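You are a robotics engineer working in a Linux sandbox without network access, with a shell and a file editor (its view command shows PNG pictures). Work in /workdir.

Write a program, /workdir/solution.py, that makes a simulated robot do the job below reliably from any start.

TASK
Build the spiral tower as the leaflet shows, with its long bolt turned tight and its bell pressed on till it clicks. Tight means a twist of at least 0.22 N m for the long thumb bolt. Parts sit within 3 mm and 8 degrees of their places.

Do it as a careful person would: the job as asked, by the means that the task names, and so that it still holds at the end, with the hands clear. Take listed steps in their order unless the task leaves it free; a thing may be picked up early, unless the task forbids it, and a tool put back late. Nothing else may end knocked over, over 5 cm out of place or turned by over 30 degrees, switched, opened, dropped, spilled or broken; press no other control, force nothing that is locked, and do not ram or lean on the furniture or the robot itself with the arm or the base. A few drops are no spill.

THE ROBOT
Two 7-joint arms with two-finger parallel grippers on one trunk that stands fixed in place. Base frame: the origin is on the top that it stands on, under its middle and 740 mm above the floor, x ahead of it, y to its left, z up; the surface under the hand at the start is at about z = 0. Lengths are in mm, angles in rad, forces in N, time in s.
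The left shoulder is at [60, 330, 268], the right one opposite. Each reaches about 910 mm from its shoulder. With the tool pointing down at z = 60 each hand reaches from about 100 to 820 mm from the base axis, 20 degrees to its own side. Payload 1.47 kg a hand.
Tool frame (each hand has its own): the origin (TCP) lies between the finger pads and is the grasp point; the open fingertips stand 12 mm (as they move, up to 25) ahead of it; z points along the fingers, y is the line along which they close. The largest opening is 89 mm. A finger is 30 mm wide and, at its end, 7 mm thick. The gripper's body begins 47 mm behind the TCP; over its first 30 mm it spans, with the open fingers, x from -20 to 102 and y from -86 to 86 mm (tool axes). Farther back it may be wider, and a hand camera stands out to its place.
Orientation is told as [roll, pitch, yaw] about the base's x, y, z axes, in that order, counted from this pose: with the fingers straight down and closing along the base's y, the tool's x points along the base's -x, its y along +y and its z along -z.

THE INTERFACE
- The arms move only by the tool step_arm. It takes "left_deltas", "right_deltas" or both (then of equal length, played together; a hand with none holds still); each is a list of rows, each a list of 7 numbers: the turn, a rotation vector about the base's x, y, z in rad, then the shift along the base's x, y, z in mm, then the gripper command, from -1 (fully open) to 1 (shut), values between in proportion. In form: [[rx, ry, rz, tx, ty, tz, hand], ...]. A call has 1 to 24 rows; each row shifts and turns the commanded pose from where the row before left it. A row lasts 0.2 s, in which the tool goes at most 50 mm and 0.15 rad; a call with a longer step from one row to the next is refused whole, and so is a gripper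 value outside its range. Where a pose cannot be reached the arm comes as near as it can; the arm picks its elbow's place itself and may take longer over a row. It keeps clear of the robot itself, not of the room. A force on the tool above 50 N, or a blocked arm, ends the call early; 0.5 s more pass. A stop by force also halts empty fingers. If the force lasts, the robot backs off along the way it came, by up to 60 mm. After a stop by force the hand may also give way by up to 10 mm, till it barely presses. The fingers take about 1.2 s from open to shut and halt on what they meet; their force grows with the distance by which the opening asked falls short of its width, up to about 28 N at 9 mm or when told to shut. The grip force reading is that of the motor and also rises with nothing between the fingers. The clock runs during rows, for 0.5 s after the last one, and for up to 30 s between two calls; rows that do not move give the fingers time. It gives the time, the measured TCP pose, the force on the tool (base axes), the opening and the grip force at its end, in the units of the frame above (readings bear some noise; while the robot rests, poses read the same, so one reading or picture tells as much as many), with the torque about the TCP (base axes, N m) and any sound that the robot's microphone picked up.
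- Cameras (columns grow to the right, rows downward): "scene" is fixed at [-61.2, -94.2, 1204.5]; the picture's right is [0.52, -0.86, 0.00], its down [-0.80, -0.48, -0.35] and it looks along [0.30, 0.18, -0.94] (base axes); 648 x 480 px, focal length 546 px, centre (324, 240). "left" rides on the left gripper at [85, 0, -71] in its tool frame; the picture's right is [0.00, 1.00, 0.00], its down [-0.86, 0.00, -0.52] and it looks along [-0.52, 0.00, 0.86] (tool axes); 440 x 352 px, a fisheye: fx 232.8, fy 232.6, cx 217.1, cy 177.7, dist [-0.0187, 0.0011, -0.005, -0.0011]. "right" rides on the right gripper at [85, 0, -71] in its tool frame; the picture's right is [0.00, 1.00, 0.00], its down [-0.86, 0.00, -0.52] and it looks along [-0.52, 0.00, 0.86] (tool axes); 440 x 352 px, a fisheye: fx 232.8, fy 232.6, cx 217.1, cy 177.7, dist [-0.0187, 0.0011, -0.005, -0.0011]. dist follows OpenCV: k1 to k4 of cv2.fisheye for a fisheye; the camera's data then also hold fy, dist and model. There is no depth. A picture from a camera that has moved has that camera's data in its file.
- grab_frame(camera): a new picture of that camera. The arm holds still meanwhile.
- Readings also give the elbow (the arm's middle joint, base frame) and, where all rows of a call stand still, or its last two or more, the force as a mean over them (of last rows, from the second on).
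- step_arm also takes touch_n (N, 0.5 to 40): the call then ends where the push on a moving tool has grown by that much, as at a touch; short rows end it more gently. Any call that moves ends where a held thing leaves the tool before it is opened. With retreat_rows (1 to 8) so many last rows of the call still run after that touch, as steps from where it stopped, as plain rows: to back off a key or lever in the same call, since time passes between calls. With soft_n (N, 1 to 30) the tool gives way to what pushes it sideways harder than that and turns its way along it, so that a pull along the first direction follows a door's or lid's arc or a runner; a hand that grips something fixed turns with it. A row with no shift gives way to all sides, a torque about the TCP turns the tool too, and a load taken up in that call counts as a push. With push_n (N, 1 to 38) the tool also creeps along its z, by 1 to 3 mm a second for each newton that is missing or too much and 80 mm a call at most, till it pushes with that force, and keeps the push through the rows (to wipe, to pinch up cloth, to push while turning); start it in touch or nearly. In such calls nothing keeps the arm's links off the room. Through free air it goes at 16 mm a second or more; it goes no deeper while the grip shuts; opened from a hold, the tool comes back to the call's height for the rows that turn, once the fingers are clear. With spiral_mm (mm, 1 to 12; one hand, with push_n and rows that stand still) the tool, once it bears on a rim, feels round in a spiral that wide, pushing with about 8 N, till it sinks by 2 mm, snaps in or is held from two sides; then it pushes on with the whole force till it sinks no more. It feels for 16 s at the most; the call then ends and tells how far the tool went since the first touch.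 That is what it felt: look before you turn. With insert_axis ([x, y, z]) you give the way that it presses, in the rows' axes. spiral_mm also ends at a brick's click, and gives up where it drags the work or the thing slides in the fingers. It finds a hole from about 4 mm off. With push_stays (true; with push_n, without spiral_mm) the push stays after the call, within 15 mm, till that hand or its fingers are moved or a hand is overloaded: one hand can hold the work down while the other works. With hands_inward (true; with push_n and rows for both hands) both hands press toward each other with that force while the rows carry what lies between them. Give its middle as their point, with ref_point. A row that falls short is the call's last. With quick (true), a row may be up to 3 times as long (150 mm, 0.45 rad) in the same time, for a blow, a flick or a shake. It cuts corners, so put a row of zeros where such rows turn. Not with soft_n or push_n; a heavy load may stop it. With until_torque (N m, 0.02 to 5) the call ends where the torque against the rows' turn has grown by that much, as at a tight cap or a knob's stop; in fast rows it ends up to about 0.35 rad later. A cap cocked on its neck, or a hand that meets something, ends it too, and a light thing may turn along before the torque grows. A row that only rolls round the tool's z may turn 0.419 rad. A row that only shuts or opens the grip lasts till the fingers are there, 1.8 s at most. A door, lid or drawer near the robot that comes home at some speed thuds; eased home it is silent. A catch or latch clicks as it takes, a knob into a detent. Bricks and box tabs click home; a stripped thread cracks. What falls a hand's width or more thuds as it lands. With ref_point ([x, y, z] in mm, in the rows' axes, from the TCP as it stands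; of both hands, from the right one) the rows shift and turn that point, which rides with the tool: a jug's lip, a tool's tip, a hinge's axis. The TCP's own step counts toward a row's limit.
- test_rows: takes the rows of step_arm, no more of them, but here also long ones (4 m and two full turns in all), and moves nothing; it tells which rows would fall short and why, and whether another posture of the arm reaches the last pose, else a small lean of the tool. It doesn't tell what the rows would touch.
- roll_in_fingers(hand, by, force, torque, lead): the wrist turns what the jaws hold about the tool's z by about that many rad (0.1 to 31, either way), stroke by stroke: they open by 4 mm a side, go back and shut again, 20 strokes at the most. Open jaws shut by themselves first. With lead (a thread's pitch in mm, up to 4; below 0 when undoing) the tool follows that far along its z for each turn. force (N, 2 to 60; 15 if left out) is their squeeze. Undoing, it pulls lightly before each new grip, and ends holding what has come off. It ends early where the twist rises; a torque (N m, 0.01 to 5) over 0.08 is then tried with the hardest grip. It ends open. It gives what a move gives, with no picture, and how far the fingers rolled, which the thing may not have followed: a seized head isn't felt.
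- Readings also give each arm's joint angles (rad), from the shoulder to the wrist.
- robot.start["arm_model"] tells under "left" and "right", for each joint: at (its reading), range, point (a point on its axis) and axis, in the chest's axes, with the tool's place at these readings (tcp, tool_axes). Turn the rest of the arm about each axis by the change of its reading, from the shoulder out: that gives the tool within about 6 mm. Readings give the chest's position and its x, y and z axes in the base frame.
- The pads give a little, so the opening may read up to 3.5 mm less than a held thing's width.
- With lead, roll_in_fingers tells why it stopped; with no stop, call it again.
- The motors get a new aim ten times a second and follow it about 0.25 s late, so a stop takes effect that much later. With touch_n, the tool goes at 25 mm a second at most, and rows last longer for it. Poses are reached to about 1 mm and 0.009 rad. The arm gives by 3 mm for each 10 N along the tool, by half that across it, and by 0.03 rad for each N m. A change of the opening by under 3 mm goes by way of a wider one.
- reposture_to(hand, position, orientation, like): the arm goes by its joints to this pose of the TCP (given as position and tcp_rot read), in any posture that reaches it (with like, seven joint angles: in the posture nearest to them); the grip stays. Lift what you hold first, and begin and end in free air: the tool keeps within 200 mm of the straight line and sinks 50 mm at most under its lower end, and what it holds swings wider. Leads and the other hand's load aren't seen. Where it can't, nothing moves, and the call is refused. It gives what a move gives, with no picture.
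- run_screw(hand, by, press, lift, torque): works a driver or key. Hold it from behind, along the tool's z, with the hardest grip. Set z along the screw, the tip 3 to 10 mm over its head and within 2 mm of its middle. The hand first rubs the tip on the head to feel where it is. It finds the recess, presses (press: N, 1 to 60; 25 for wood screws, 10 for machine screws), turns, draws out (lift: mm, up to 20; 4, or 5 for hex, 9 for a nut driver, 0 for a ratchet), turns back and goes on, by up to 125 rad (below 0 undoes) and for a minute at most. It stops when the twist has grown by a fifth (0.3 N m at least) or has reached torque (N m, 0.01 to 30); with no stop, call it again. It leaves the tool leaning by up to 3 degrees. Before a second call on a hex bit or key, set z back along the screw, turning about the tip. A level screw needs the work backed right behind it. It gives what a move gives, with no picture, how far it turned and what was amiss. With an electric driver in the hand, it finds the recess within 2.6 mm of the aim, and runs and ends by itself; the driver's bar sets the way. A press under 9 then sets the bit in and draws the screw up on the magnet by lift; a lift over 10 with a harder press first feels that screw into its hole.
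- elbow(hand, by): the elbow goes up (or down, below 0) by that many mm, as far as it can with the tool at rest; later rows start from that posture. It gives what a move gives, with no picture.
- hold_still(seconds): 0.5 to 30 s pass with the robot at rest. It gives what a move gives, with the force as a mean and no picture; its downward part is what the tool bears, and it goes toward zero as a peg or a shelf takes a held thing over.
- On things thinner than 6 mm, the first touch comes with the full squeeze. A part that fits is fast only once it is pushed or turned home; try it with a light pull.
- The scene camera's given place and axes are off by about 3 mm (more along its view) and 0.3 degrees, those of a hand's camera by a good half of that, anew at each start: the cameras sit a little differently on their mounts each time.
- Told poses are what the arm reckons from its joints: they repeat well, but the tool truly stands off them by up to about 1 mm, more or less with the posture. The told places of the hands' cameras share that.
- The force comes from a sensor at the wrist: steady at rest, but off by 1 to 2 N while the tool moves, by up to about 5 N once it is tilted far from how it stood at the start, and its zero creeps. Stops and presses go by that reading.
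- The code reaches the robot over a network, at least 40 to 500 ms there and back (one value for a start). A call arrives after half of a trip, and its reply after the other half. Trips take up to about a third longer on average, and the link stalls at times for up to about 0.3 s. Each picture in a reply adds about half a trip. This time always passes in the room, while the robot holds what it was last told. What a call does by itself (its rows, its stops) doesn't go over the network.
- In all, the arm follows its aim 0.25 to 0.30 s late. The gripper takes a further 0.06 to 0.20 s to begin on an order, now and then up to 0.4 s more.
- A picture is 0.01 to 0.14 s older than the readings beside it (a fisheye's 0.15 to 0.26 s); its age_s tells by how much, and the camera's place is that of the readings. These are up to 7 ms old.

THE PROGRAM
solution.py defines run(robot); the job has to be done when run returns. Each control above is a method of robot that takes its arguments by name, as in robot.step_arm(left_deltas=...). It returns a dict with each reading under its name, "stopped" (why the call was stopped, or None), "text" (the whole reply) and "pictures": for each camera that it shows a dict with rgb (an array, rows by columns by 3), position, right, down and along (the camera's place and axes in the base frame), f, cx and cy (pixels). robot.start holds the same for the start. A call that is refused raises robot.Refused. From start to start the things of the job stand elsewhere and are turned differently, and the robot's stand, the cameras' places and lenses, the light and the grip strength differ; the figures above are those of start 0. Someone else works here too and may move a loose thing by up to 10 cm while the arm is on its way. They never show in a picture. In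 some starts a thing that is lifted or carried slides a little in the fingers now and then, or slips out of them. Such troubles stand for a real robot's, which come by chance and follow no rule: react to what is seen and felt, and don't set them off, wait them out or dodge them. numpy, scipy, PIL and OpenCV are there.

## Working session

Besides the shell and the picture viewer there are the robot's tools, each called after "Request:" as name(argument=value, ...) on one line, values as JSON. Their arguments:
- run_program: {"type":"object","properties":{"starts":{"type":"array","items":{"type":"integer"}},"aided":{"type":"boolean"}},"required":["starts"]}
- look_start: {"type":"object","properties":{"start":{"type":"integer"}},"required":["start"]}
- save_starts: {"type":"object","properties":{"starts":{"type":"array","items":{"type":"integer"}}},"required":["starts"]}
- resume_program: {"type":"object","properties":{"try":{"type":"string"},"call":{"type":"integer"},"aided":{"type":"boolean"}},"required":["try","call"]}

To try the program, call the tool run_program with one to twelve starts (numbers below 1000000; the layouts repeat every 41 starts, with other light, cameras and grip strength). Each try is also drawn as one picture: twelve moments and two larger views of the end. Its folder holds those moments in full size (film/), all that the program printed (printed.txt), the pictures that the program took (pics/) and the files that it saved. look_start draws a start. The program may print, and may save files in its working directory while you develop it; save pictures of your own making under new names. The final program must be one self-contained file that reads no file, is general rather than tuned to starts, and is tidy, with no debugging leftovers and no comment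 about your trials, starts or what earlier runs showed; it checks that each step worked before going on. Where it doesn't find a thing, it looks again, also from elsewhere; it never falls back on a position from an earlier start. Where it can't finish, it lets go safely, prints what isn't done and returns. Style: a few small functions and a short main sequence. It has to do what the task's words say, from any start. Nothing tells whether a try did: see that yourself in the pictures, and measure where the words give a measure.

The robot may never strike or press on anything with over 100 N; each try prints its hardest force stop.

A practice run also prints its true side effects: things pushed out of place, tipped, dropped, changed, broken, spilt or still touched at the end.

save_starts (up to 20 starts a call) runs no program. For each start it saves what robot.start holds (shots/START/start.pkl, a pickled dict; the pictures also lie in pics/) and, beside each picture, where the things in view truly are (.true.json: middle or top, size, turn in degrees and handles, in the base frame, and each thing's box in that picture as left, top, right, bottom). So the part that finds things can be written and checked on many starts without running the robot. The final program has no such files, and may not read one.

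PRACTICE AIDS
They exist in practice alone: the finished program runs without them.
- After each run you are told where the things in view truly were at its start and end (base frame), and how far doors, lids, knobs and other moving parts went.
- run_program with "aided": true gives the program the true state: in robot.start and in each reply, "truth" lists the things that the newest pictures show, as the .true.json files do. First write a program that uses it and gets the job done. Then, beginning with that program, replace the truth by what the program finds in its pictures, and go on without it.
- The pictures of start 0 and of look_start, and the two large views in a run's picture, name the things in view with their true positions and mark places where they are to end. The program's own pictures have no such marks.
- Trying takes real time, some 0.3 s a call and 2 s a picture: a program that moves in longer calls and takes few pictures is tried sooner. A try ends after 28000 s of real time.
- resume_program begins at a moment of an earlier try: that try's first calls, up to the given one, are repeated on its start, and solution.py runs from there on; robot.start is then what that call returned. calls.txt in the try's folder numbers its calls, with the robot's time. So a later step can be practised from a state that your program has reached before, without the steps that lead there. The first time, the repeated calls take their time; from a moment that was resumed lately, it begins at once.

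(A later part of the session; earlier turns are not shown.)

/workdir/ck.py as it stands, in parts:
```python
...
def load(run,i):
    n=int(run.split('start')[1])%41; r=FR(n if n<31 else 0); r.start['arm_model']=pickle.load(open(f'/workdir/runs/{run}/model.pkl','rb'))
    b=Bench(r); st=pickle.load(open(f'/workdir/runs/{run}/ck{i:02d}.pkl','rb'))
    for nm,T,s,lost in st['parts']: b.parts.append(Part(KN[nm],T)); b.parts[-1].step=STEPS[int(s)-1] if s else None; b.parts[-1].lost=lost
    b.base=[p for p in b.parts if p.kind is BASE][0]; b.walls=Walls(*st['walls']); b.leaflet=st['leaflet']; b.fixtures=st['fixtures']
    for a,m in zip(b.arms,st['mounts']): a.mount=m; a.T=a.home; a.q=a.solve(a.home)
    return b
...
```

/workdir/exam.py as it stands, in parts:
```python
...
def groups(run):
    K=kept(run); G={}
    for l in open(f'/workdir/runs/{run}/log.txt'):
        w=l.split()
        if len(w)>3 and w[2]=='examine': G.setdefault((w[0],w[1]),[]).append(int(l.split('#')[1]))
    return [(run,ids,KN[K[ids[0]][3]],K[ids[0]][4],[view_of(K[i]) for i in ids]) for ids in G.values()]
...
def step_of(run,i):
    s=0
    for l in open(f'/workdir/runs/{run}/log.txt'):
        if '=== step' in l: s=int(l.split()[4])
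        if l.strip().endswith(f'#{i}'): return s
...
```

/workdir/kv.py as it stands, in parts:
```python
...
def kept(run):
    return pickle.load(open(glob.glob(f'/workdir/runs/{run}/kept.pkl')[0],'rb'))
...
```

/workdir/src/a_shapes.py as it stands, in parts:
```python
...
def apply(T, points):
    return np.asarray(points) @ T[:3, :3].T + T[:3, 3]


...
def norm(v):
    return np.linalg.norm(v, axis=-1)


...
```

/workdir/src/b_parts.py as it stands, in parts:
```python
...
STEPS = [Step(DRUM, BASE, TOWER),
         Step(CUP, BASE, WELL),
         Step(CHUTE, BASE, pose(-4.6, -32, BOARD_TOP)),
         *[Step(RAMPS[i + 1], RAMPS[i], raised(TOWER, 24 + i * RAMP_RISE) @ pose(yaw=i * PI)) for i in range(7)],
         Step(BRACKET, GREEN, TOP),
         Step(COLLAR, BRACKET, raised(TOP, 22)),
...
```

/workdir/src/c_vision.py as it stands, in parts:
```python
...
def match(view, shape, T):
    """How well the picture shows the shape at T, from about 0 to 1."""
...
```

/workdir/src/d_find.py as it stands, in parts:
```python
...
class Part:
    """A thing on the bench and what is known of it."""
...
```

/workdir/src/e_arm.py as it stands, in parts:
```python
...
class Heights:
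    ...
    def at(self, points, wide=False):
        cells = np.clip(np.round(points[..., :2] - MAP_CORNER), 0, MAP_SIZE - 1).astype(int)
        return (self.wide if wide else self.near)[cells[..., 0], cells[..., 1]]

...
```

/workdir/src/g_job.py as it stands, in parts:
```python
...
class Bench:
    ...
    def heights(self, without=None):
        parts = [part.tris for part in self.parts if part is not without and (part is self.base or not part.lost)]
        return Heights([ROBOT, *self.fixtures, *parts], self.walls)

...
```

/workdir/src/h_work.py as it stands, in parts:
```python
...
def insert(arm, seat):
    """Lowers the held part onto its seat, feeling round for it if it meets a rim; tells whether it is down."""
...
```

```bash
cd /workdir; cat seg2; cat tr; cat exam.py; cat tmp/t7.py; cat kv.py; cat ck.py; grep -n "TROUBLE\|examine\|=== step" runs/023_start12/log.txt | cut -c1-190 | head -60
```

```text
#!/bin/bash
./seg $1 $2 $3 | grep -v -e ' down None' -e ' gripped' -e ' in hand' -e ' locate ' -e REFUSED -e ' aim ' | awk '{ if ($3=="plan") { if (p) {sub(/^[^ ]* [^ ]* /,"",p)}; p=$0; next}; if (p) print p; p=""; print }' | sed -E "s/\[\('([^)]*)\), .*/[(\1)/; s/stopped in row.*too//" | cut -c1-130
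#!/bin/bash
# tr RUN : troubles per start
for d in runs/$1*; do echo "-- ${d#runs/}"; awk '/=== step/{s=$5} /TROUBLE|REFUSED|refound|heard|left the tool|spiral/{ split($2,t,"/"); m=substr($0,index($0,$3),80); if(m!=last) print "  s" s, $1, t[1] "s", m; last=m}' $d/log.txt | grep -v -e '> .*left the tool' -e 'heard: snap' | sed 's/TROUBLE //' | head -${N:-12}; done
"""offline: all examine groups of some runs"""
from kv import *
import re
def groups(run):
    K=kept(run); G={}
    for l in open(f'/workdir/runs/{run}/log.txt'):
        w=l.split()
        if len(w)>3 and w[2]=='examine': G.setdefault((w[0],w[1]),[]).append(int(l.split('#')[1]))
    return [(run,ids,KN[K[ids[0]][3]],K[ids[0]][4],[view_of(K[i]) for i in ids]) for ids in G.values()]
def flipx(kind,T):
    m=Part(kind,np.eye(4)).middle; return T@pose(*m)@pose(roll=PI)@pose(*-m)
if __name__=='__main__':
  for run in sys.argv[1:]:
    for run,ids,kind,T,views in groups(run):
        if kind.shape is not GREEN.shape: continue
        out=[]
        for S in (T,flipx(kind,T)):
            B=best_fit(views,kind.shape,[S,raised(S,3),raised(S,-3)],lambda T:True)
            out.append(f'up{B[2,2]:5.2f} low{apply(B,kind.shape.corners)[:,2].min():5.1f} ev{evidence(views,kind.shape,B):5.0f} m'+str(np.array([match(v,kind.shape,B) for v in views])))
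        print(run[-7:],ids[0],f'was up{T[2,2]:5.2f} ev{evidence(views,kind.shape,T):5.0f} |',' | '.join(out),flush=True)
def step_of(run,i):
    s=0
    for l in open(f'/workdir/runs/{run}/log.txt'):
        if '=== step' in l: s=int(l.split()[4])
        if l.strip().endswith(f'#{i}'): return s
def real(run,ids,kind,T,views):
    """the real examine on kept views"""
    import ck
    b=ck.load(run,step_of(run,ids[0])); b.surround=lambda p:views; b.toward=lambda p,v:v
    me=min((p for p in b.parts if p.kind is kind and not p.step),key=lambda p:(not p.lost,norm(p.middle-b.base.middle))); me.lost=True
    for v in views: v.hidden=[h for h in v.hidden]
    return b.examine(Part(kind,T),[p for p in b.parts if not p.lost],b.heights())
import sys; sys.path.insert(0,'/workdir')
from exam import *
ims=[]
for a in sys.argv[1:]:
    run,sel=a.split(':'); run='020_start'+run if len(run)<3 else run
    for run,ids,kind,T,views in groups(run):
        if str(ids[0]) not in sel.split(','): continue
        t0=time.time(); p=real(run,ids,kind,T,views)
        if p is None: print(run[-7:],ids[0],'None'); continue
        B=p.T
        print(run[-7:],ids[0],kind.name[:9],f'was{T[2,2]:5.2f} now{B[2,2]:5.2f} low{apply(B,kind.shape.corners)[:,2].min():5.1f} m',np.array([match(v,kind.shape,B) for v in views]),'s',np.array([shading(v,kind.shape,B) for v in views]),f'{time.time()-t0:.0f}s',flush=True)
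        ims+=[x for v in views[:2] for x in crop(v,[(kind.shape,B)],n=250)]
cv2.imwrite('/workdir/tmp/k%s.png'%sys.argv[1][0],vlib.grid(ims,4))
"""kv.py RUN i j k ... [half=60] [raw] -> tmp/k.png"""
from dev import *
KN={k.name:k for k in KINDS}
def kept(run):
    return pickle.load(open(glob.glob(f'/workdir/runs/{run}/kept.pkl')[0],'rb'))
def view_of(k):
    lens,frame,hidden=k[:3]; v=View_(lens,np.eye(4),[h.astype(float) for h in hidden]); v.frame=frame; return v
def crop(v,shapes,half=None,n=380,ctr=None):
    pts=np.concatenate([v.project(apply(T,s.corners)) for s,T in shapes[:1]])
    c=(pts.min(0)+pts.max(0))/2 if ctr is None else v.project(np.array(ctr,float)); h=half or max(np.ptp(pts,axis=0).max()*.62,25)
    sc=n/2/h; M=np.array([[sc,0,n/2-sc*c[0]],[0,sc,n/2-sc*c[1]]])
    im=vlib.gam(cv2.warpAffine(np.ascontiguousarray(v.lens['rgb'][...,::-1]),M,(n,n),flags=cv2.INTER_CUBIC),.75); ov=im.copy()
    for s,T in shapes:
        for p in v.project(apply(T,s.points[v.edges(s,T)])): cv2.circle(ov,tuple(int(x) for x in M@[*p,1]),1,(255,0,255),-1)
    return im,ov
import json
CAMF=np.eye(4); CAMF[:3,:3]=np.array([[0,1,0],[-.857,0,-.515],[-.515,0,.857]]).T; CAMF[:3,3]=CAMERA
def pic(f,w=89,M=np.eye(4)):
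    c={k:(np.array(v) if isinstance(v,list) else v) for k,v in json.load(open(f[:-4]+'.json')).items()}; c['rgb']=cv2.imread(f)[...,::-1].copy()
    v=View_(c,M); v.hidden=[hand_tris(v.told@inv(CAMF),w),ROBOT]; return v
def pics(run): return [f for f in sorted(glob.glob(f'/workdir/runs/{run}/pics/*.png')) if not f.split('/')[-1].startswith('000')]
if __name__=='__main__':
    K=kept(sys.argv[1]); half=[float(a[5:]) for a in sys.argv if a.startswith('half=')]; ims=[]
    for i in [int(a) for a in sys.argv[2:] if a.isdigit()]:
        v=view_of(K[i]); im,ov=crop(v,[(KN[K[i][3]].shape,K[i][4])],half[0] if half else None)
        cv2.putText(ov,str(i),(5,15),0,.5,(0,255,255)); ims+=[ov] if 'ov' in sys.argv else [im] if 'raw' in sys.argv else [im,ov]
    cv2.imwrite('/workdir/tmp/k.png',vlib.grid(ims,min(4,len(ims))))
"""offline: bench from a checkpoint"""
from dev import *
import dev
KN={k.name:k for k in KINDS}
class FR:
    class Refused(Exception): pass
    def __init__(s,n): s.start=pickle.load(open(f'/workdir/shots/{n}/start.pkl','rb'))
def load(run,i):
    n=int(run.split('start')[1])%41; r=FR(n if n<31 else 0); r.start['arm_model']=pickle.load(open(f'/workdir/runs/{run}/model.pkl','rb'))
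    b=Bench(r); st=pickle.load(open(f'/workdir/runs/{run}/ck{i:02d}.pkl','rb'))
    for nm,T,s,lost in st['parts']: b.parts.append(Part(KN[nm],T)); b.parts[-1].step=STEPS[int(s)-1] if s else None; b.parts[-1].lost=lost
    b.base=[p for p in b.parts if p.kind is BASE][0]; b.walls=Walls(*st['walls']); b.leaflet=st['leaflet']; b.fixtures=st['fixtures']
    for a,m in zip(b.arms,st['mounts']): a.mount=m; a.T=a.home; a.q=a.solve(a.home)
    return b
def show(b,c,half=150,f='tmp/h.png',extra=()):
    h=b.heights(); i,j=(np.array(c[:2])-MAP_CORNER).astype(int)
    im=h.near[i-half:i+half,j-half:j+half][::-1,::-1]; im=cv2.applyColorMap(np.clip(np.sqrt(im/200)*255,0,255).astype(np.uint8),cv2.COLORMAP_TURBO)
    s=600/(2*half); im=cv2.resize(im,(600,600),interpolation=cv2.INTER_NEAREST)
    for p in extra: cv2.circle(im,(int(300-(p[1]-c[1])*s),int(300-(p[0]-c[0])*s)),1,(255,255,255),-1)
    cv2.imwrite('/workdir/'+f,im)
13:52 86/237 === step 0 foot drum
28:82 165/310 === step 1 catch cup
49:129 238/400 === step 2 chute
70:176 307/510 === step 3 green ramp
83:201 343/575 === step 4 white ramp
96:228 382/641 === step 5 green ramp
104:245 407/681 TROUBLE stopped (right hand): the held thing left the tool; the commanded pose is now the measured one
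105:257 426/992 examine green ramp 1 0.57 798 [ 303.89 -149.7    60.52] [-0.01 -0.   -1.  ] #33
106:257 426/992 examine green ramp 1 0.55 724 [ 303.89 -149.7    60.52] [-0.01 -0.   -1.  ] #34
107:257 426/992 examine green ramp 1 0.6 787 [ 303.89 -149.7    60.52] [-0.01 -0.   -1.  ] #35
115:268 496/1126 TROUBLE there is no clear way
126:326 601/1326 examine green ramp 16 0.68 877 [ 307.29 -397.82   15.21] [-0.01  0.01  1.  ] #40
127:326 601/1327 examine green ramp 16 0.68 894 [ 307.29 -397.82   15.21] [-0.01  0.01  1.  ] #41
128:326 601/1327 examine green ramp 16 0.71 881 [ 307.29 -397.82   15.21] [-0.01  0.01  1.  ] #42
141:348 659/1396 === step 6 white ramp
160:387 721/1488 === step 7 green ramp
169:400 745/1521 TROUBLE stopped (right hand): the held thing left the tool; the commanded pose is now the measured one
171:418 784/1667 examine green ramp 16 0.68 873 [186.61   5.36  14.6 ] [-0.01 -0.09  1.  ] #58
172:418 784/1667 examine green ramp 16 0.67 948 [186.61   5.36  14.6 ] [-0.01 -0.09  1.  ] #59
173:418 784/1667 examine green ramp 16 0.71 946 [186.61   5.36  14.6 ] [-0.01 -0.09  1.  ] #60
182:435 839/1716 TROUBLE the green ramp has slid in the fingers
203:477 906/1792 TROUBLE the green ramp does not sit on its seat
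204:486 924/1953 examine green ramp 1 0.64 831 [ 297.25 -163.83   92.42] [-0.06  0.    1.  ] #74
205:486 924/1953 examine green ramp 1 0.68 865 [ 297.25 -163.83   92.42] [-0.06  0.    1.  ] #75
206:486 924/1953 examine green ramp 1 0.7 860 [ 297.25 -163.83   92.42] [-0.06  0.    1.  ] #76
225:522 1008/2065 TROUBLE the green ramp does not sit on its seat
226:531 1027/2242 examine green ramp 1 0.64 759 [ 296.95 -163.69   92.59] [ 0.01 -0.03  1.  ] #85
227:531 1027/2242 examine green ramp 1 0.69 798 [ 296.95 -163.69   92.59] [ 0.01 -0.03  1.  ] #86
228:531 1027/2243 examine green ramp 1 0.69 786 [ 296.95 -163.69   92.59] [ 0.01 -0.03  1.  ] #87
255:588 1143/2394 TROUBLE the green ramp does not sit on its seat
256:597 1162/2479 examine green ramp 1 0.09 322 [ 298.92 -145.15   69.31] [-0.11  0.18  0.98] #99
257:597 1162/2479 examine green ramp 1 0.12 406 [ 298.92 -145.15   69.31] [-0.11  0.18  0.98] #100
258:597 1162/2479 examine green ramp 1 0.13 271 [ 298.92 -145.15   69.31] [-0.11  0.18  0.98] #101
260:611 1221/2608 examine green ramp 21 0.36 969 [ 174.89 -176.49    7.07] [-0.02  0.09 -1.  ] #102
261:611 1221/2608 examine green ramp 21 0.42 1015 [ 174.89 -176.49    7.07] [-0.02  0.09 -1.  ] #103
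262:611 1221/2608 examine green ramp 21 0.41 964 [ 174.89 -176.49    7.07] [-0.02  0.09 -1.  ] #104
269:626 1297/2722 TROUBLE the fingers missed the green ramp
271:642 1331/2820 examine green ramp 1 0.7 385 [ 278.31 -153.5    43.23] [ 0.13  0.04 -0.99] #107
272:642 1331/2820 examine green ramp 1 0.75 526 [ 278.31 -153.5    43.23] [ 0.13  0.04 -0.99] #108
273:642 1331/2820 examine green ramp 1 0.6 374 [ 278.31 -153.5    43.23] [ 0.13  0.04 -0.99] #109
274:642 1331/2821 TROUBLE no grip suits the green ramp
275:651 1378/2961 examine green ramp 1 0.08 378 [ 300.75 -143.09   63.5 ] [ 0.48 -0.36 -0.8 ] #110
276:651 1378/2961 examine green ramp 1 0.09 365 [ 300.75 -143.09   63.5 ] [ 0.48 -0.36 -0.8 ] #111
277:651 1378/2961 examine green ramp 1 0.2 250 [ 300.75 -143.09   63.5 ] [ 0.48 -0.36 -0.8 ] #112
279:663 1432/3063 examine green ramp 1 0.21 474 [ 245.27 -176.09   43.55] [ 0.95 -0.28  0.12] #113
280:663 1432/3063 examine green ramp 1 -0.06 868 [ 245.27 -176.09   43.55] [ 0.95 -0.28  0.12] #114
281:663 1432/3063 examine green ramp 1 0.23 647 [ 245.27 -176.09   43.55] [ 0.95 -0.28  0.12] #115
294:    found = first(self.examine(rough, known, heights) for rough in itertools.chain(hunches, sighted))
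298:    found = first(self.examine(rough, known, heights) for rough in itertools.chain(hunches, sighted))
300:  File "solution.py", line 1350, in examine
333:668 1472/3093 === step 99 end
```

```bash
cd /workdir; cat fall.py; cat sim.py; cat sub.py
```

```text
"""offline: can the planner set right every kind from every resting pose?"""
from ck import *
import time
rng=np.random.default_rng(int(sys.argv[1]) if len(sys.argv)>1 else 0)
def settle(kind,T):
    # crude toppling: nearest resting pose
    if 1:
        d=T[2,:3]; P=kind.shape.corners-kind.shape.centre
        for it in range(300):
            C=d+rng.normal(size=(20,3))*.02; C[0]=d; C/=norm(C)[:,None]; d=C[(-(C@P.T).min(1)).argmin()]
        if kind.turns!=1: d=np.array([norm(d[:2]),0,d[2]])
        r=max(resting_poses(kind),key=lambda r:r[2,:3]@d)
    return pose(*Part(kind,T).middle[:2],0,rng.uniform(-PI,PI))@r
for run in sys.argv[2:] or ['019_start7']:
  for si in (0,1,2,3,10,11,12,13,14,15):
    step=STEPS[si]; kind=step.kind
    b=load(run,min(si+(si>12),7 if run=='019_start7' else 99))
    part=[p for p in b.parts if p.kind is kind and not p.step][0]
    for ri,r in enumerate(resting_poses(kind)):
        if (kind,ri) in ((GREEN,2),(GREEN,3),(BRACKET,4),(BELL,2)): continue
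        if ri==0 or kind in(COLLAR,) or (kind in (POST,BOLT) and ri>1): continue
        h=b.heights(without=part); part.T=pose(rng.uniform(200,500),rng.uniform(-400,400),0,rng.uniform(-PI,PI))@r
        P=[pl for pl in itertools.islice(free_places(part,pose(yaw=rng.uniform(-PI,PI))@r,h),300)]; part.T=P[rng.integers(len(P))]
        out=[]; t0=time.time(); at=part.middle[:2].round()
        for k in range(5):
            m=next_move(part,b.base.T@step.place,b.arms,b.heights(),h)
            if m is None: out.append('NONE'); break
            a,c=(np.degrees(np.arccos(-T[2,2].clip(-1,1)))*np.sign(T[2,0]) for T in (part.T@m.hold,m.goal@m.hold))
            out.append(f'[{m.arm.side[0]} w{m.width:.0f} {a:.0f}>{c:.0f} '+('seat' if m.seats else f'tilt{np.degrees(np.arccos(m.goal[2,2].clip(-1,1))):.0f} z{apply(m.goal,kind.shape.corners)[:,2].min():.0f}')+']')
            if m.seats: break
            part.T=m.goal if any(r[2,:3]@m.goal[2,:3]>.995 for r in resting_poses(kind)) else raised(settle(kind,m.goal),h.floor(m.goal[:3,3]))
        print(kind.name,ri,at,f'{time.time()-t0:.0f}s',*out,flush=True)
"""offline planner test: a kinematic robot with perfect sight. sim.py [starts]"""
from dev import *
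import dev, kv, traceback
G=dev.__dict__; LOG=[]
def nt(*a,keep=None): LOG.append(a)
G['note']=nt
class Fake:
    class Refused(Exception): pass
    def __init__(s,n):
        s.start=pickle.load(open(f'/workdir/shots/{n}/start.pkl','rb')); s.st=dict(s.start); s.calls=0
        s.arms={k:Arm(s,k) for k in ('left','right')}; s.held={}
    def put(s,side,T,q=None):
        a=s.arms[side]; a.T=T; q=a.solve(T) if q is None else q
        if q is not None: a.q=np.array(q)
        s.st[side+'_position']=T[:3,3].copy(); s.st[side+'_tcp_rot']=Rotation.from_matrix((T@DOWN)[:3,:3]).as_euler('xyz'); s.st[side+'_joint angles']=a.q; s.calls+=1
        return dict(s.st)
    def step_arm(s,left_deltas=None,right_deltas=None,**k):
        side='left' if left_deltas else 'right'; T=s.arms[side].T
        for r in left_deltas or right_deltas: T=nudged(T,np.r_[r[3:6],r[:3]])
        s.st[side+'_gripper_width']=max((1-r[6])*44.5,s.held.get(side,0)); return s.put(side,T)
    def reposture_to(s,hand,position,orientation,like): return s.put(hand,pose(*position,*orientation[::-1])@DOWN,like)
    def roll_in_fingers(s,hand,**k): return dict(s.st,stopped='torque asked')
KT={'spiral tower base':BASE,'foot drum':DRUM,'catch cup':CUP,'run-out chute':CHUTE,'funnel bracket':BRACKET,'brass collar':COLLAR,'ball funnel':FUNNEL,'bell post':POST,'long thumb bolt':BOLT,'brass bell':BELL}
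def scene(b,n):
    ramps=[GREEN,WHITE]*4
    for t in TRUTH[n]:
        k=ramps.pop(0) if t['name']=='spiral ramp' and len(ramps)>1 else KT.get(t['name'])
        if k is None: continue
        R=pose(yaw=np.radians(t['yaw']))
        if k is BOLT: R=pose(yaw=np.radians(t['yaw']-90))@pose(pitch=np.radians(85))@pose(yaw=PI)
        mid=(k.shape.corners.min(0)+k.shape.corners.max(0))/2; T=pose(*t['centre'][:2])@R@pose(*-mid)
        T=raised(T,(4 if t['foot_top_z'][0]>2 or t['tilt'] else 0)-apply(T,k.shape.corners)[:,2].min())
        b.parts.append(Part(k,T))
    b.base=[p for p in b.parts if p.kind is BASE][0]; P=np.concatenate([p.tris.reshape(-1,3) for p in b.parts])
    right=border([Plan(View(b.robot.start['pictures']['right'],b.arms[1],[hand_tris(b.arms[1].T,89),ROBOT]))],1,-440,-1000); right=right or -470; y=b.base.middle[1]+20
    near=P[abs(P[:,1]-y)<205]; x=np.clip(near[:,0].max()+5,480,540)
    for dy in (0,-20,20,-40,40,-60,60,-90,90):
        near=P[abs(P[:,1]-y-dy)<205]
        if near[:,0].max()<545: y+=dy; x=np.clip(near[:,0].max()+5,480,545); break
    b.walls=Walls(right,right+1245,max(P[:,0].max()+25,670)); b.fixtures=[apply(pose(x,y),LEAFLET)]
def test(n,ckp=None):
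    r=Fake(n if not ckp else int(n.split('start')[1])%41); b=Bench(r); LOG.clear(); out=[]
    if ckp:
        import ck; o=ck.load(n,0); b.parts,b.base,b.walls,b.fixtures=o.parts,o.base,o.walls,o.fixtures
    else: scene(b,n)
    def pick_(bench,move,part):
        arm=move.arm; arm.move(part.T@move.hold); r.held[arm.side]=move.width; arm.grip(0); part.tried.append(move)
        arm.load,part.origin,part.held,part.width=part,part.T,inv(move.hold),arm.width
        tilt=np.degrees(np.arccos(-arm.T[2,2].clip(-1,1)))
        if not move.seats or (tilt>5 and part.kind is not BOLT): out.append(f'{"" if move.seats else "~"}{part.kind.name.split()[-1]}{move.width:.0f}/{tilt:.0f}')
    def release_(arm,*a,real=G['_release']): r.held[arm.side]=0; real(arm,*a)
    def insert_(arm,seat): arm.move(seat@inv(arm.load.held)); return True
    G.update(pick=pick_,release=release_,insert=insert_,sight_load=lambda b,a:(None,False),aim=lambda b,a,rec,place:b.base.T@place,is_seated=lambda *a:True)
    b.locate=lambda a,p,s:1; b.look=lambda a:None; b.track_base=lambda v:None
    t0=time.time()
    for i,step in enumerate(STEPS):
        if not any(p.kind is step[0] and not p.step for p in b.parts): continue
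        try:
            for a in b.arms: a.barred=[]
            G['fit'](b,step)
            if step[0] is BOLT: G['tighten'](b)
            if any(a.barred for a in b.arms): out.append('BARRED%d'%i); print([l for l in LOG if l[0]=='NoWay'][-1:])
        except Exception as e:
            p=[p for p in b.parts if p.kind is step[0] and not p.step]; p=min(p,key=lambda p:norm(p.middle-b.base.middle)) if p else b.base
            print([l for l in LOG if l[0]=='NoWay'][-1:]); out.append(f'FAIL {i} {step[0].name} {p.middle[:2].round()} {e!r}')
            if not isinstance(e,Trouble): traceback.print_exc()
            if p is not b.base: p.T,p.step,p.lost=b.base.T@step[2],step,False
            for a in b.arms: a.load=None; r.held[a.side]=0; a.read(r.put(a.side,a.home))
    print(n,f'{time.time()-t0:.0f}s',*out,flush=True); return b
G['_release']=G['release']
if __name__=='__main__':
    for n in sys.argv[1:] or map(str,range(31)): test(int(n)) if n.isdigit() else test(n,True)
def sub(f,*pairs):
    f='/workdir/'+f; s=open(f).read()
    for a,b in pairs:
        assert a in s,(f,a); s=s.replace(a,b)
    open(f,'w').write(s)
def between(f,a,b,new):
    f='/workdir/'+f; s=open(f).read(); i=s.index(a); j=s.index(b,i) if b else len(s); open(f,'w').write(s[:i]+new+s[j:])
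```

```bash
cd /workdir; ./seg 023_start12 96 226 | cut -c1-170 | grep -v -e ' down None' -e ' gripped' -e REFUSED
```

```text
97 192 locate catch cup [0.7 0.6 0.7 0.6] [175.1 -403.4 0.0] [-0.2 0.0 0.0 0. 0. 0.] #6
101 197 in hand 66.4 0.6 [0.1 0.2 -0.4 0.0 0.0 0.] #7
103 202 lay stopped in row 6 (right hand): the force on the to [0.4 -0.1 0.0 0. 0. -0.]
105 205 plan right 1.9 True 68.5 [0. 0. 21.8] [0. 0. -1.] [418.9 -201.2 21.9] 1.0
109 210 locate catch cup [0.8 0.7 0.8 0.7] [352.1 -308.2 -0.0] [0.1 -0.2 -0.0 -0. -0. -0.] #8
109 210 plan right 1.2 True 68.5 [-0. 0. 21.8] [0. -0. -1.] [418.9 -201.2 21.9] 1.0
116 222 locate catch cup [0.7 0.6 0.7 0.6] [351.4 -308.1 0.0] [-0.6 0.0 0.0 -0. 0. 0.] #9
121 228 in hand 66.4 0.7 [-0.1 -0.3 -0.4 -0.0 0. 0.] #10
121 228 aim 0.7 313 [-0.0 -0. 0.] #11
125 235 insert stopped in row 11 (right hand): the force on the tool change [0.2 -0.3 -0.3 -0.0 0. -0.] [-0.2 -0.1 1.]
129 238 after [0.8 0.6 0.3] 0.8 [0.4 -0.0 -0.0 -0. 0. 0.] #12
129 238 === step 2 chute
129 238 plan right 2.9 False 21 [-7.1 0. 39.4] [0.2 0. -0.9] [351.0 -280.1 0.] 1.0
133 244 locate chute [0.7 0.6 0.5 0.5 0.6 0.6] [159.9 -520.8 0.] [1.0 0.7 0. 0. 0. -0.] #13
133 244 plan right 2.3 False 21 [-7.1 -0. 39.4] [0.2 0. -0.9] [351.0 -280.1 0.] 1.0
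143 257 locate chute [0.5 0.5 0.3 0.2 0.5 0.5] [159.8 -520.7 0.0] [-0.1 0.1 0.0 0. 0. -0.0] #14
147 262 in hand 20.9 0.5 [0.1 -0.0 0.3 -0.0 -0. -0.0] #15
149 267 lay stopped in row 6 (right hand): the force on the to [0.7 0.1 0.6 0. 0. -0.]
151 269 plan left 1.8 True 21 [-3. 0. 39.9] [0. 0. -1.] [353.4 -204.7 21.9] 1.0
156 278 locate chute [0.6 0.5 0.5 0.4 0.5 0.5] [352.2 -279.9 0.] [1.2 0.2 0. 0. -0. 0.0] #16
156 278 plan left 1.1 True 21 [-3. 0. 39.9] [0. 0. -1.] [353.4 -204.7 21.9] 1.0
163 288 locate chute [0.5 0.4 0.3 0.3 0.4 0.4] [352.6 -279.2 0.] [0.3 0.7 0. -0. 0. -0.0] #17
167 296 in hand 20.9 0.5 [-0.0 0.0 0.2 0. 0.0 0.] #18
167 296 aim 0.7 284 [0. -0. -0.] #19
172 303 insert stopped in row 11 (left hand): the force on the tool changed [0.1 -0.5 0.4 -0. -0. -0.] [0. 0.2 0.9]
176 307 after [0.5 0.5 0.3] 0.5 [0.4 0.1 -0.6 -0. -0. 0.] #20
176 307 === step 3 green ramp
176 307 plan right 2.0 True 73.2 [-14.2 -11.9 19.5] [-0. -0. -1.] [316.1 -162.0 45.9] 1.0
181 317 locate green ramp [0.7 0.6 0.6 0.6] [359.9 39.9 4.0] [-0.7 0.6 0.0 0. 0. -0.] #21
181 317 plan right 1.3 True 73.2 [-14.2 -11.9 19.5] [0. 0. -1.] [316.1 -162.0 45.9] 1.0
188 328 locate green ramp [0.6 0.5 0.6 0.5] [359.7 39.6 4.0] [-0.2 -0.2 0. -0. -0. -0.0] #22
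192 333 in hand 74.0 0.6 [0.2 0.2 0.8 0. 0.0 0.] #23
192 333 aim 0.4 250 [0.0 0.6 0.0] #24
197 340 insert stopped in row 10 (right hand): the force on the tool change [0.2 -0.3 0.8 0. 0. -0.] [-0.4 0.1 1.1]
201 343 after [0.7 0.4 0.2] 0.7 [0.6 0.1 0.7 0. -0. 0.] #25
201 343 === step 4 white ramp
201 343 plan right 2.5 True 73.2 [-17.4 -8.1 19.5] [0. 0. -1.] [316.0 -161.8 57.8] 1.0
205 349 locate white ramp [0.7 0.6 0.6 0.6] [457. 43.3 4.] [0.0 0.1 0. -0. 0. 0.] #26
205 349 plan right 1.8 True 73.2 [-17.4 -8.1 19.5] [-0. 0. -1.] [316.0 -161.8 57.8] 1.0
215 363 locate white ramp [0.6 0.6 0.6 0.6] [456.3 43.3 4.0] [-0.6 0.0 0.0 -0. 0. -0.0] #27
219 371 in hand 74.0 0.6 [-1.2 0.1 0.5 -0.0 0.0 0.] #28
219 371 aim 0.6 718 [0.0 -0.0 0.7] #29
224 378 insert stopped in row 11 (right hand): the force on the tool change [0.0 0.4 0.4 -0. 0. -0.] [0.2 0.4 0.5]
```

```bash
cd /workdir; sed -n 96,226p runs/023_start12/log.txt | cut -c1-170 | grep -v -e ' down None' -e ' gripped' -e REFUSED -e ' base ' | awk '{ if ($3=="plan") { p=$0; next}; if (p) print p; p=""; print }' | sed -n '1,12p;36,100p'
```

```text
228 382/641 === step 5 green ramp
228 382/644 plan right 3.12 True 22 [-0.   -0.   37.16] [-0. -0. -1.] [ 315.88 -161.93   69.85] 1.0
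234 390/655 locate green ramp [0.69 0.64 0.68 0.62] [ 314.6  -419.12    4.01] [-0.46 -0.    0.    0.    0.    0.01] #31
234 390/657 plan right 2.45 True 22 [-0.    0.   37.17] [-0.  0. -1.] [ 315.88 -161.93   69.85] 1.0
243 402/674 locate green ramp [0.62 0.54 0.61 0.53] [ 314.   -419.07    4.02] [-0.59  0.05  0.02 -0.    0.    0.01] #32
245 407/681   > reposture_to ['stopped (right hand): the held thing left the tool; the commanded pose is now the measured one']
245 407/681 TROUBLE stopped (right hand): the held thing left the tool; the commanded pose is now the measured one
257 426/992 examine green ramp 1 0.57 798 [ 303.89 -149.7    60.52] [-0.01 -0.   -1.  ] #33
257 426/992 examine green ramp 1 0.55 724 [ 303.89 -149.7    60.52] [-0.01 -0.   -1.  ] #34
257 426/992 examine green ramp 1 0.6 787 [ 303.89 -149.7    60.52] [-0.01 -0.   -1.  ] #35
257 426/1027 plan right 8.1 False 36 [  4.78  -1.7  -20.67] [-0.66  0.24  0.71] [337.63  35.01  64.8 ] 0.45
261 461/1058 locate green ramp [0.23 0.13 0.68 0.62] [ 318.09 -161.88   71.38] [ 0.16  0.22 -0.    0.   -0.    0.04] #36
348 659/1396 after [0.34 0.2  0.11] 0.34 [ 0.3   0.09 -1.   -0.01 -0.02 -0.02] #47
348 659/1396 === step 6 white ramp
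348 659/1397 plan left 2.46 True 73.2 [-18.6   -0.    19.57] [-0.  0. -1.] [ 316.13 -162.43   81.86] 1.0
353 670/1411 locate white ramp [0.74 0.68 0.72 0.66] [355.6  181.88   4.01] [ 0.24 -0.11  0.01  0.   -0.    0.01] #48
353 670/1412 plan left 1.79 True 73.2 [-18.6    0.    19.57] [ 0.  0. -1.] [ 316.13 -162.43   81.86] 1.0
363 684/1430 locate white ramp [0.67 0.63 0.65 0.61] [355.06 182.09   4.03] [-0.54  0.22  0.02 -0.    0.    0.  ] #49
367 691/1443 in hand 72.7 0.6 [-0.33 -0.36  0.43 -0.    0.    0.01] #50
367 691/1443 aim 0.36 383 [ 0.37 -0.35 -0.49] #51
372 698/1455 insert None [-0.46  0.37 -6.72  0.   -0.   -0.  ] [-0.2  0.   0.2]
376 702/1461 after [0.24 0.18 0.12] 0.24 [-0.09  0.52 -0.8   0.03 -0.01  0.01] #52
387 721/1486 after [0.3  0.18 0.12] 0.3 [ 0.01  1.28  1.94 -0.02 -0.01  0.01] #53
387 721/1487 after [0.18 0.09 0.11] 0.18 [-0.64 -0.23 -0.72 -0.02  0.    0.01] #54
387 721/1488 after [0.36 0.19 0.14] 0.36 [ 0.07 -0.48  0.23  0.02  0.02  0.02] #55
387 721/1488 === step 7 green ramp
387 721/1490 plan right 2.85 True 73.2 [-18.6   -0.    21.76] [-0. -0. -1.] [ 316.16 -161.65   93.85] 1.0
391 730/1502 locate green ramp [0.67 0.63 0.66 0.62] [165.41  -2.87   0.02] [ 2.92  0.24  0.02 -0.   -0.   -0.06] #56
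391 730/1503 plan right 2.32 True 73.2 [-18.6    0.    21.74] [ 0. -0. -1.] [ 316.16 -161.65   93.85] 1.0
398 741/1516 locate green ramp [0.5  0.53 0.48 0.52] [164.5   -1.26   2.03] [-0.91  1.61  2.01  0.05 -0.01 -0.01] #57
400 745/1521   > reposture_to ['stopped (right hand): the held thing left the tool; the commanded pose is now the measured one']
400 745/1521   swing right [ 297. -161.  144.] dt 1.2 dq [ 0.56  0.41  0.05 -0.2   0.01 -0.17 -3.07]
400 745/1521 TROUBLE stopped (right hand): the held thing left the tool; the commanded pose is now the measured one
406 756/1532 green [('green r', 185, 6, 6, 56), ('green r', 186, 5, 11, 53), ('green r', 214, -4, 35, 10)]
418 784/1667 examine green ramp 16 0.68 873 [186.61   5.36  14.6 ] [-0.01 -0.09  1.  ] #58
418 784/1667 examine green ramp 16 0.67 948 [186.61   5.36  14.6 ] [-0.01 -0.09  1.  ] #59
418 784/1667 examine green ramp 16 0.71 946 [186.61   5.36  14.6 ] [-0.01 -0.09  1.  ] #60
418 784/1668 plan right 3.15 True 73.2 [-17.48  -6.36  19.57] [ 0. -0. -1.] [ 316.16 -161.65   93.85] 1.0
422 819/1688 locate green ramp [0.58 0.57 0.66 0.61] [171.74  -4.73   2.44] [-0.23  0.22  0.01  0.   -0.    0.03] #61
422 819/1689 plan right 2.53 True 73.2 [-17.48  -6.36  19.57] [ 0.  0. -1.] [ 316.16 -161.65   93.85] 1.0
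431 831/1703 locate green ramp [0.42 0.38 0.63 0.58] [171.91  -3.51   2.46] [ 0.17  1.22  0.02  0.    0.   -0.  ] #62
435 839/1714 in hand 73.3 0.38 [ 0.16  0.13 -0.23  0.01  0.   -0.02] #63
435 839/1716 slid 0.63 [ 4.22 -0.5  -1.08  0.01  0.04  0.02] #64
435 839/1716 TROUBLE the green ramp has slid in the fingers
440 846/1725 in hand 73.3 0.6 [ 0.    0.02 -0.01  0.    0.   -0.02] #65
442 851/1730 lay stopped in row 7 (right hand): the force on the to [ 0.45  0.63  1.71 -0.    0.    0.  ]
444 854/1734 plan left 2.63 True 73.2 [-17.48  -6.36  19.57] [ 0.  0. -1.] [ 316.16 -161.65   93.85] 1.0
449 862/1742 locate green ramp [0.7  0.64 0.69 0.63] [390.41  38.12   4.01] [ 1.63  0.7   0.04  0.    0.   -0.05] #66
449 862/1743 plan left 2.06 True 73.2 [-17.48  -6.36  19.57] [ 0.  0. -1.] [ 316.16 -161.65   93.85] 1.0
456 874/1755 locate green ramp [0.66 0.59 0.65 0.58] [389.85  37.36   4.03] [-0.56 -0.76  0.02 -0.    0.    0.  ] #67
460 879/1762 in hand 73.6 0.6 [ 0.43 -0.    0.13  0.01  0.   -0.  ] #68
460 879/1763 aim 0.21 627 [-0.28 -0.04  0.42] #69
462 883/1768 insert None [-0.33 -0.2  -7.28  0.    0.    0.  ] [-0.9  0.1 -0.2]
466 887/1773 after [0.27 0.22 0.1 ] 0.27 [-0.01 -0.29  0.76  0.02 -0.01  0.  ] #70
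477 906/1791 after [0.28 0.22 0.17] 0.28 [ 0.35 -0.63  0.37 -0.   -0.01 -0.01] #71
477 906/1791 after [0.28 0.18 0.15] 0.28 [ 1.18  0.03 -1.83 -0.    0.01  0.01] #72
477 906/1792 after [0.29 0.19 0.14] 0.29 [ 0.37  0.38 -0.29  0.01 -0.   -0.01] #73
477 906/1792 TROUBLE the green ramp does not sit on its seat
486 924/1953 examine green ramp 1 0.64 831 [ 297.25 -163.83   92.42] [-0.06  0.    1.  ] #74
486 924/1953 examine green ramp 1 0.68 865 [ 297.25 -163.83   92.42] [-0.06  0.    1.  ] #75
486 924/1953 examine green ramp 1 0.7 860 [ 297.25 -163.83   92.42] [-0.06  0.    1.  ] #76
486 924/1954 plan left 4.16 True 22 [ 0.04 -0.   37.89] [-0.  0. -1.] [ 316.37 -161.46   93.85] 1.0
491 964/1991 locate green ramp [0.28 0.21 0.66 0.63] [ 316.69 -162.38   82.53] [ 0.24 -0.02  0.    0.    0.   -0.01] #77
491 964/1992 plan left 3.5 True 22 [ 0.04 -0.01 37.94] [ 0.  0. -1.] [ 316.37 -161.46   93.85] 1.0
501 977/2012 locate green ramp [ 0.1  -0.05  0.54  0.55] [ 317.59 -162.61   83.4 ] [ 0.9  -0.23  0.87  0.03  0.03 -0.  ] #78
506 982/2024 in hand 22.0 0.57 [-0.27  0.49  0.03 -0.01  0.01  0.02] #79
506 982/2024 aim 0.42 731 [-0.14 -0.05  0.67] #80
508 987/2032 insert None [-0.36  0.02 -6.05  0.    0.    0.  ] [-0.3  0.6  0.5]
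512 990/2040 after [0.27 0.16 0.1 ] 0.27 [ 0.12  0.12 -0.7   0.01 -0.01  0.02] #81
522 1008/2064 after [0.27 0.2  0.15] 0.27 [ 0.25 -0.61  0.28 -0.01  0.   -0.01] #82
522 1008/2064 after [0.26 0.18 0.14] 0.26 [ 1.    0.   -0.75  0.01 -0.01  0.01] #83
522 1008/2065 after [0.3  0.19 0.13] 0.3 [ 0.46  0.32 -0.24  0.01 -0.01 -0.03] #84
522 1008/2065 TROUBLE the green ramp does not sit on its seat
531 1027/2242 examine green ramp 1 0.64 759 [ 296.95 -163.69   92.59] [ 0.01 -0.03  1.  ] #85
```

```bash
cd /workdir; cat > tmp/u1.py <<'E'
import sys; sys.path.insert(0,'/workdir')
from exam import *
import ck, os
for run in sorted(d.split('/')[-1] for d in glob.glob('/workdir/runs/02[03]_start*')):
    if not os.path.exists(f'/workdir/runs/{run}/kept.pkl'): continue
    out=[]
    for _,ids,kind,T,views in groups(run):
        b=ck.load(run,step_of(run,ids[0]))
        me=min((p for p in b.parts if p.kind is kind and not p.step),key=lambda p:(not p.lost,norm(p.middle-b.base.middle))); me.lost=True
        h=b.heights(); P=apply(T,kind.shape.points)
        bu=np.mean(P[:,2]<h.at(P)-2)
        if bu>.03: out.append(f'{ids[0]}:{kind.name[:7]} {bu:.2f} m{np.mean(sorted(match(v,kind.shape,T) for v in views)[-2:]):.2f}')
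    print(run,*out,sep=' | ')
b=ck.load('019_start5',0); b.parts=[b.base]
for s in STEPS:
    T=b.base.T@s.place; P=apply(T,s.kind.shape.points); print(s.kind.name,round(np.mean(P[:,2]<b.heights().at(P)-2),2),end='; '); b.parts.append(Part(s.kind,T))
E
OMP_NUM_THREADS=1 python tmp/u1.py
```

```text
020_start10
020_start11 | 12:catch c 0.57 m0.05 | 15:catch c 0.04 m0.77 | 22:catch c 0.06 m0.87 | 29:catch c 0.05 m0.82
020_start2 | 2:foot dr 0.29 m0.14 | 153:funnel 0.14 m0.82 | 178:funnel 0.78 m0.04
020_start4 | 22:chute 0.12 m0.62 | 25:chute 0.12 m0.61 | 28:chute 0.12 m0.63 | 31:chute 0.12 m0.62 | 34:chute 0.12 m0.61 | 37:chute 0.12 m0.63 | 40:chute 0.12 m0.60 | 88:green r 0.06 m0.59 | 99:green r 0.18 m0.26 | 102:green r 0.08 m0.41
020_start6
020_start9 | 50:green r 0.08 m0.55 | 77:funnel  0.68 m0.21 | 91:brass c 0.04 m0.71 | 101:brass c 0.04 m0.71 | 105:brass c 0.04 m0.71 | 108:brass c 0.04 m0.72 | 121:brass c 0.04 m0.71 | 125:brass c 0.04 m0.72
023_start12 | 33:green r 0.57 m0.59 | 74:green r 0.26 m0.69 | 85:green r 0.27 m0.67 | 87:green r 0.27 m0.69 | 99:green r 0.69 m0.13 | 107:green r 0.60 m0.73 | 110:green r 0.70 m0.14 | 113:green r 0.07 m0.22
023_start13
023_start14 | 2:foot dr 0.04 m0.78
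023_start15
023_start16
023_start17 | 100:bell po 0.29 m0.13 | 109:bell po 0.48 m0.22 | 112:bell po 0.99 m0.10 | 115:bell po 0.06 m0.14
023_start18
023_start19
foot drum 0.05; catch cup 0.12; chute 0.0; green ramp 0.02; white ramp 0.04; green ramp 0.04; white ramp 0.04; green ramp 0.04; white ramp 0.04; green ramp 0.04; funnel bracket 0.04; brass collar 0.0; thumb bolt 0.77; bell post 0.28; funnel 0.07; bell 0.0; 
```

```bash
cd /workdir; N=20 ./tr 023_start13; grep -n -B7 -A6 "N;\|60 N\|blocked\|force on the tool exceeded\|above 50" runs/023_start13/log.txt | cut -c1-200 | head -40; cat runs/023_start13/printed.txt | tail -5
```

```text
-- 023_start13
  s0 73 167s spiral [-0.89 -1.82 -0.06  0.02 -0.   -0.02]
  s2 150 297s spiral [-0.43  0.12  0.81  0.02 -0.02 -0.01]
  s4 198 374s INJECTED white ramp at [406. 177. 142.] tilt 0.1
  s5 259 512s INJECTED green ramp at [377. -88.  87.] tilt 0.5
  s11 474 908s > step_arm ['heard: thud']
  s11 476 911s INJECTED brass collar at [ 478. -191.  136.] tilt 0.1
  s12 537 1034s INJECTED thumb bolt at [  56. -164.   93.] tilt 0.0
  s12 540 1042s stopped in row 7 (right hand): the arm was blocked (upper arm on somethi
  s12 568 1122s REFUSED reposture_to it found no way there; nothing moved
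  s12 593 1172s the thumb bolt has slid in the fingers
227-524 1014/1767 locate thumb bolt [0.72 0.67 0.7  0.65] [ 214.96 -147.95    2.36] [-0.64  0.85  0.    0.   -0.    0.01] #83
228-524 1014/1768 plan right 4.54 True 33 [ 11.87   0.   161.39] [-0.71  0.   -0.71] [405.11 107.97  19.06] 1.0
229-529 1023/1777 down None [-0.26 -0.47 -0.21  0.    0.    0.  ] [0.3 0.1 1.7]
230-530 1025/1779 gripped 33.8
231-532 1026/1782 locate thumb bolt [0.72 0.67 0.7  0.66] [ 214.91 -148.69    2.36] [-0.04 -0.74  0.01  0.   -0.    0.  ] #84
232-537 1034/1789 TROUBLE INJECTED thumb bolt at [  56. -164.   93.] tilt 0.0
233-539 1038/1795 NoWay right [  56.2 -164.6   92.5] [ 200.03 -120.35  205.4 ] [-0.   -0.51 -0.86] [ 2.35 -0.59 -0.03  3.05 -0.58  1.22  2.59] [ 1.17 -0.3   0.    2.41 -0.2   1.54  2.8 ] False
234:540 1042/1798   > step_arm ['the right upper arm leant on something, up to 60 N', 'hardest press of base, trunk or arm so far: 60 N', 'stopped in row 7 (right hand): the arm was blocked (upper arm
235:540 1042/1798 TROUBLE stopped in row 7 (right hand): the arm was blocked (upper arm on something outside); the commanded pose is now the measured one
236:541 1046/1802   > step_arm ['hardest press of base, trunk or arm so far: 60 N']
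237-547 1058/1822 black [('thumb b', 155, -178, 9, 31)]
238:557 1083/1846   > step_arm ['left hand out of reach, approached as far as the arm can: row 3 (row 3: the arm would meet the other arm; short by 8.0 mm and 0.0 rad)', 'hardest press of base, trunk 
239:558 1084/1847   > step_arm ['left hand out of reach, approached as far as the arm can: row 1 (row 1: the arm would meet the other arm; short by 21.0 mm and 0.0 rad)', 'hardest press of base, trunk
240:559 1086/1850   > reposture_to ['hardest press of base, trunk or arm so far: 60 N']
241:561 1090/1855   > step_arm ['left hand out of reach, approached as far as the arm can: row 2 (row 2: the arm would meet the other arm; short by 23.0 mm and 0.0 rad)', 'hardest press of base, trunk
242:562 1091/1856   > step_arm ['left hand out of reach, approached as far as the arm can: row 1 (row 1: the arm would meet the other arm; short by 24.0 mm and 0.0 rad)', 'hardest press of base, trunk
243:563 1094/1859   > reposture_to ['hardest press of base, trunk or arm so far: 60 N']
244-566 1099/1883 examine thumb bolt 4 0.64 409 [ 155.39 -178.01   14.48] [-0.98 -0.2   0.01] #85
245-566 1099/1883 examine thumb bolt 4 0.68 380 [ 155.39 -178.01   14.48] [-0.98 -0.2   0.01] #86
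246-566 1099/1883 examine thumb bolt 4 0.59 398 [ 155.39 -178.01   14.48] [-0.98 -0.2   0.01] #87
247-566 1099/1885 plan left 5.14 False 33 [ 13.97   0.   142.7 ] [-0.82 -0.    0.57] [ 248.33 -133.38    6.3 ] 0.09
248-568 1122/1908 REFUSED reposture_to it found no way there; nothing moved
249-570 1126/1913 REFUSED reposture_to it found no way there; nothing moved
--
286-633 1260/2109 base 0.6 102 [ 0.44 -1.49  0.05]
287-633 1260/2109 aim 0.49 102 [1.51 0.07 0.  ] #100
288-640 1279/2204 insert stopped in row 19 (left hand): the force on the tool changed [-0.81  0.11  6.38  0.    0.    0.  ] [-1.2 -0.6  0.6]
289-644 1283/2215 base 0.68 196 [-0.43  1.01 -0.31]
290-644 1283/2216 after [0.03 0.06 0.1 ] 0.44 [0.05 0.   6.   0.   0.   0.9 ] #101
291-644 1283/2216 === step 13 tighten
292-648 1289/2225 base 0.71 310 [-0.26  0.26  0.31]
293:650 1359/2398   > roll_in_fingers ['hardest press of base, trunk or arm so far: 60 N', 'fingers rolled: 18.5', 'strokes: 7']
294:651 1424/2540   > roll_in_fingers ['hardest press of base, trunk or arm so far: 60 N', 'fingers rolled: 15.533', 'strokes: 6']
295:652 1460/2634   > roll_in_fingers ['hardest press of base, trunk or arm so far: 60 N', 'fingers rolled: 4.032', 'strokes: 4', 'stopped: the twist at the wrist rose to the torque asked for']
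296-652 1460/2634 roll the twist at the wrist rose to the torque asked for [405.1 108.1 189.4]
297:653 1462/2637   > step_arm ['hardest press of base, trunk or arm so far: 60 N']
298-655 1463/2639 base 0.73 392 [-0.02  0.08  0.08]
299-655 1463/2640 after [0.36 0.08 0.13] 0.58 [-0.1  -0.03 -2.27 -0.01 -0.01  0.75] #102
300-655 1463/2640 === step 14 bell post
301-655 1463/2641 plan right 1.75 True 13.5 [-0.    0.   45.95] [ 0.  0. -1.] [297.68 131.19  15.33] 1.0
```

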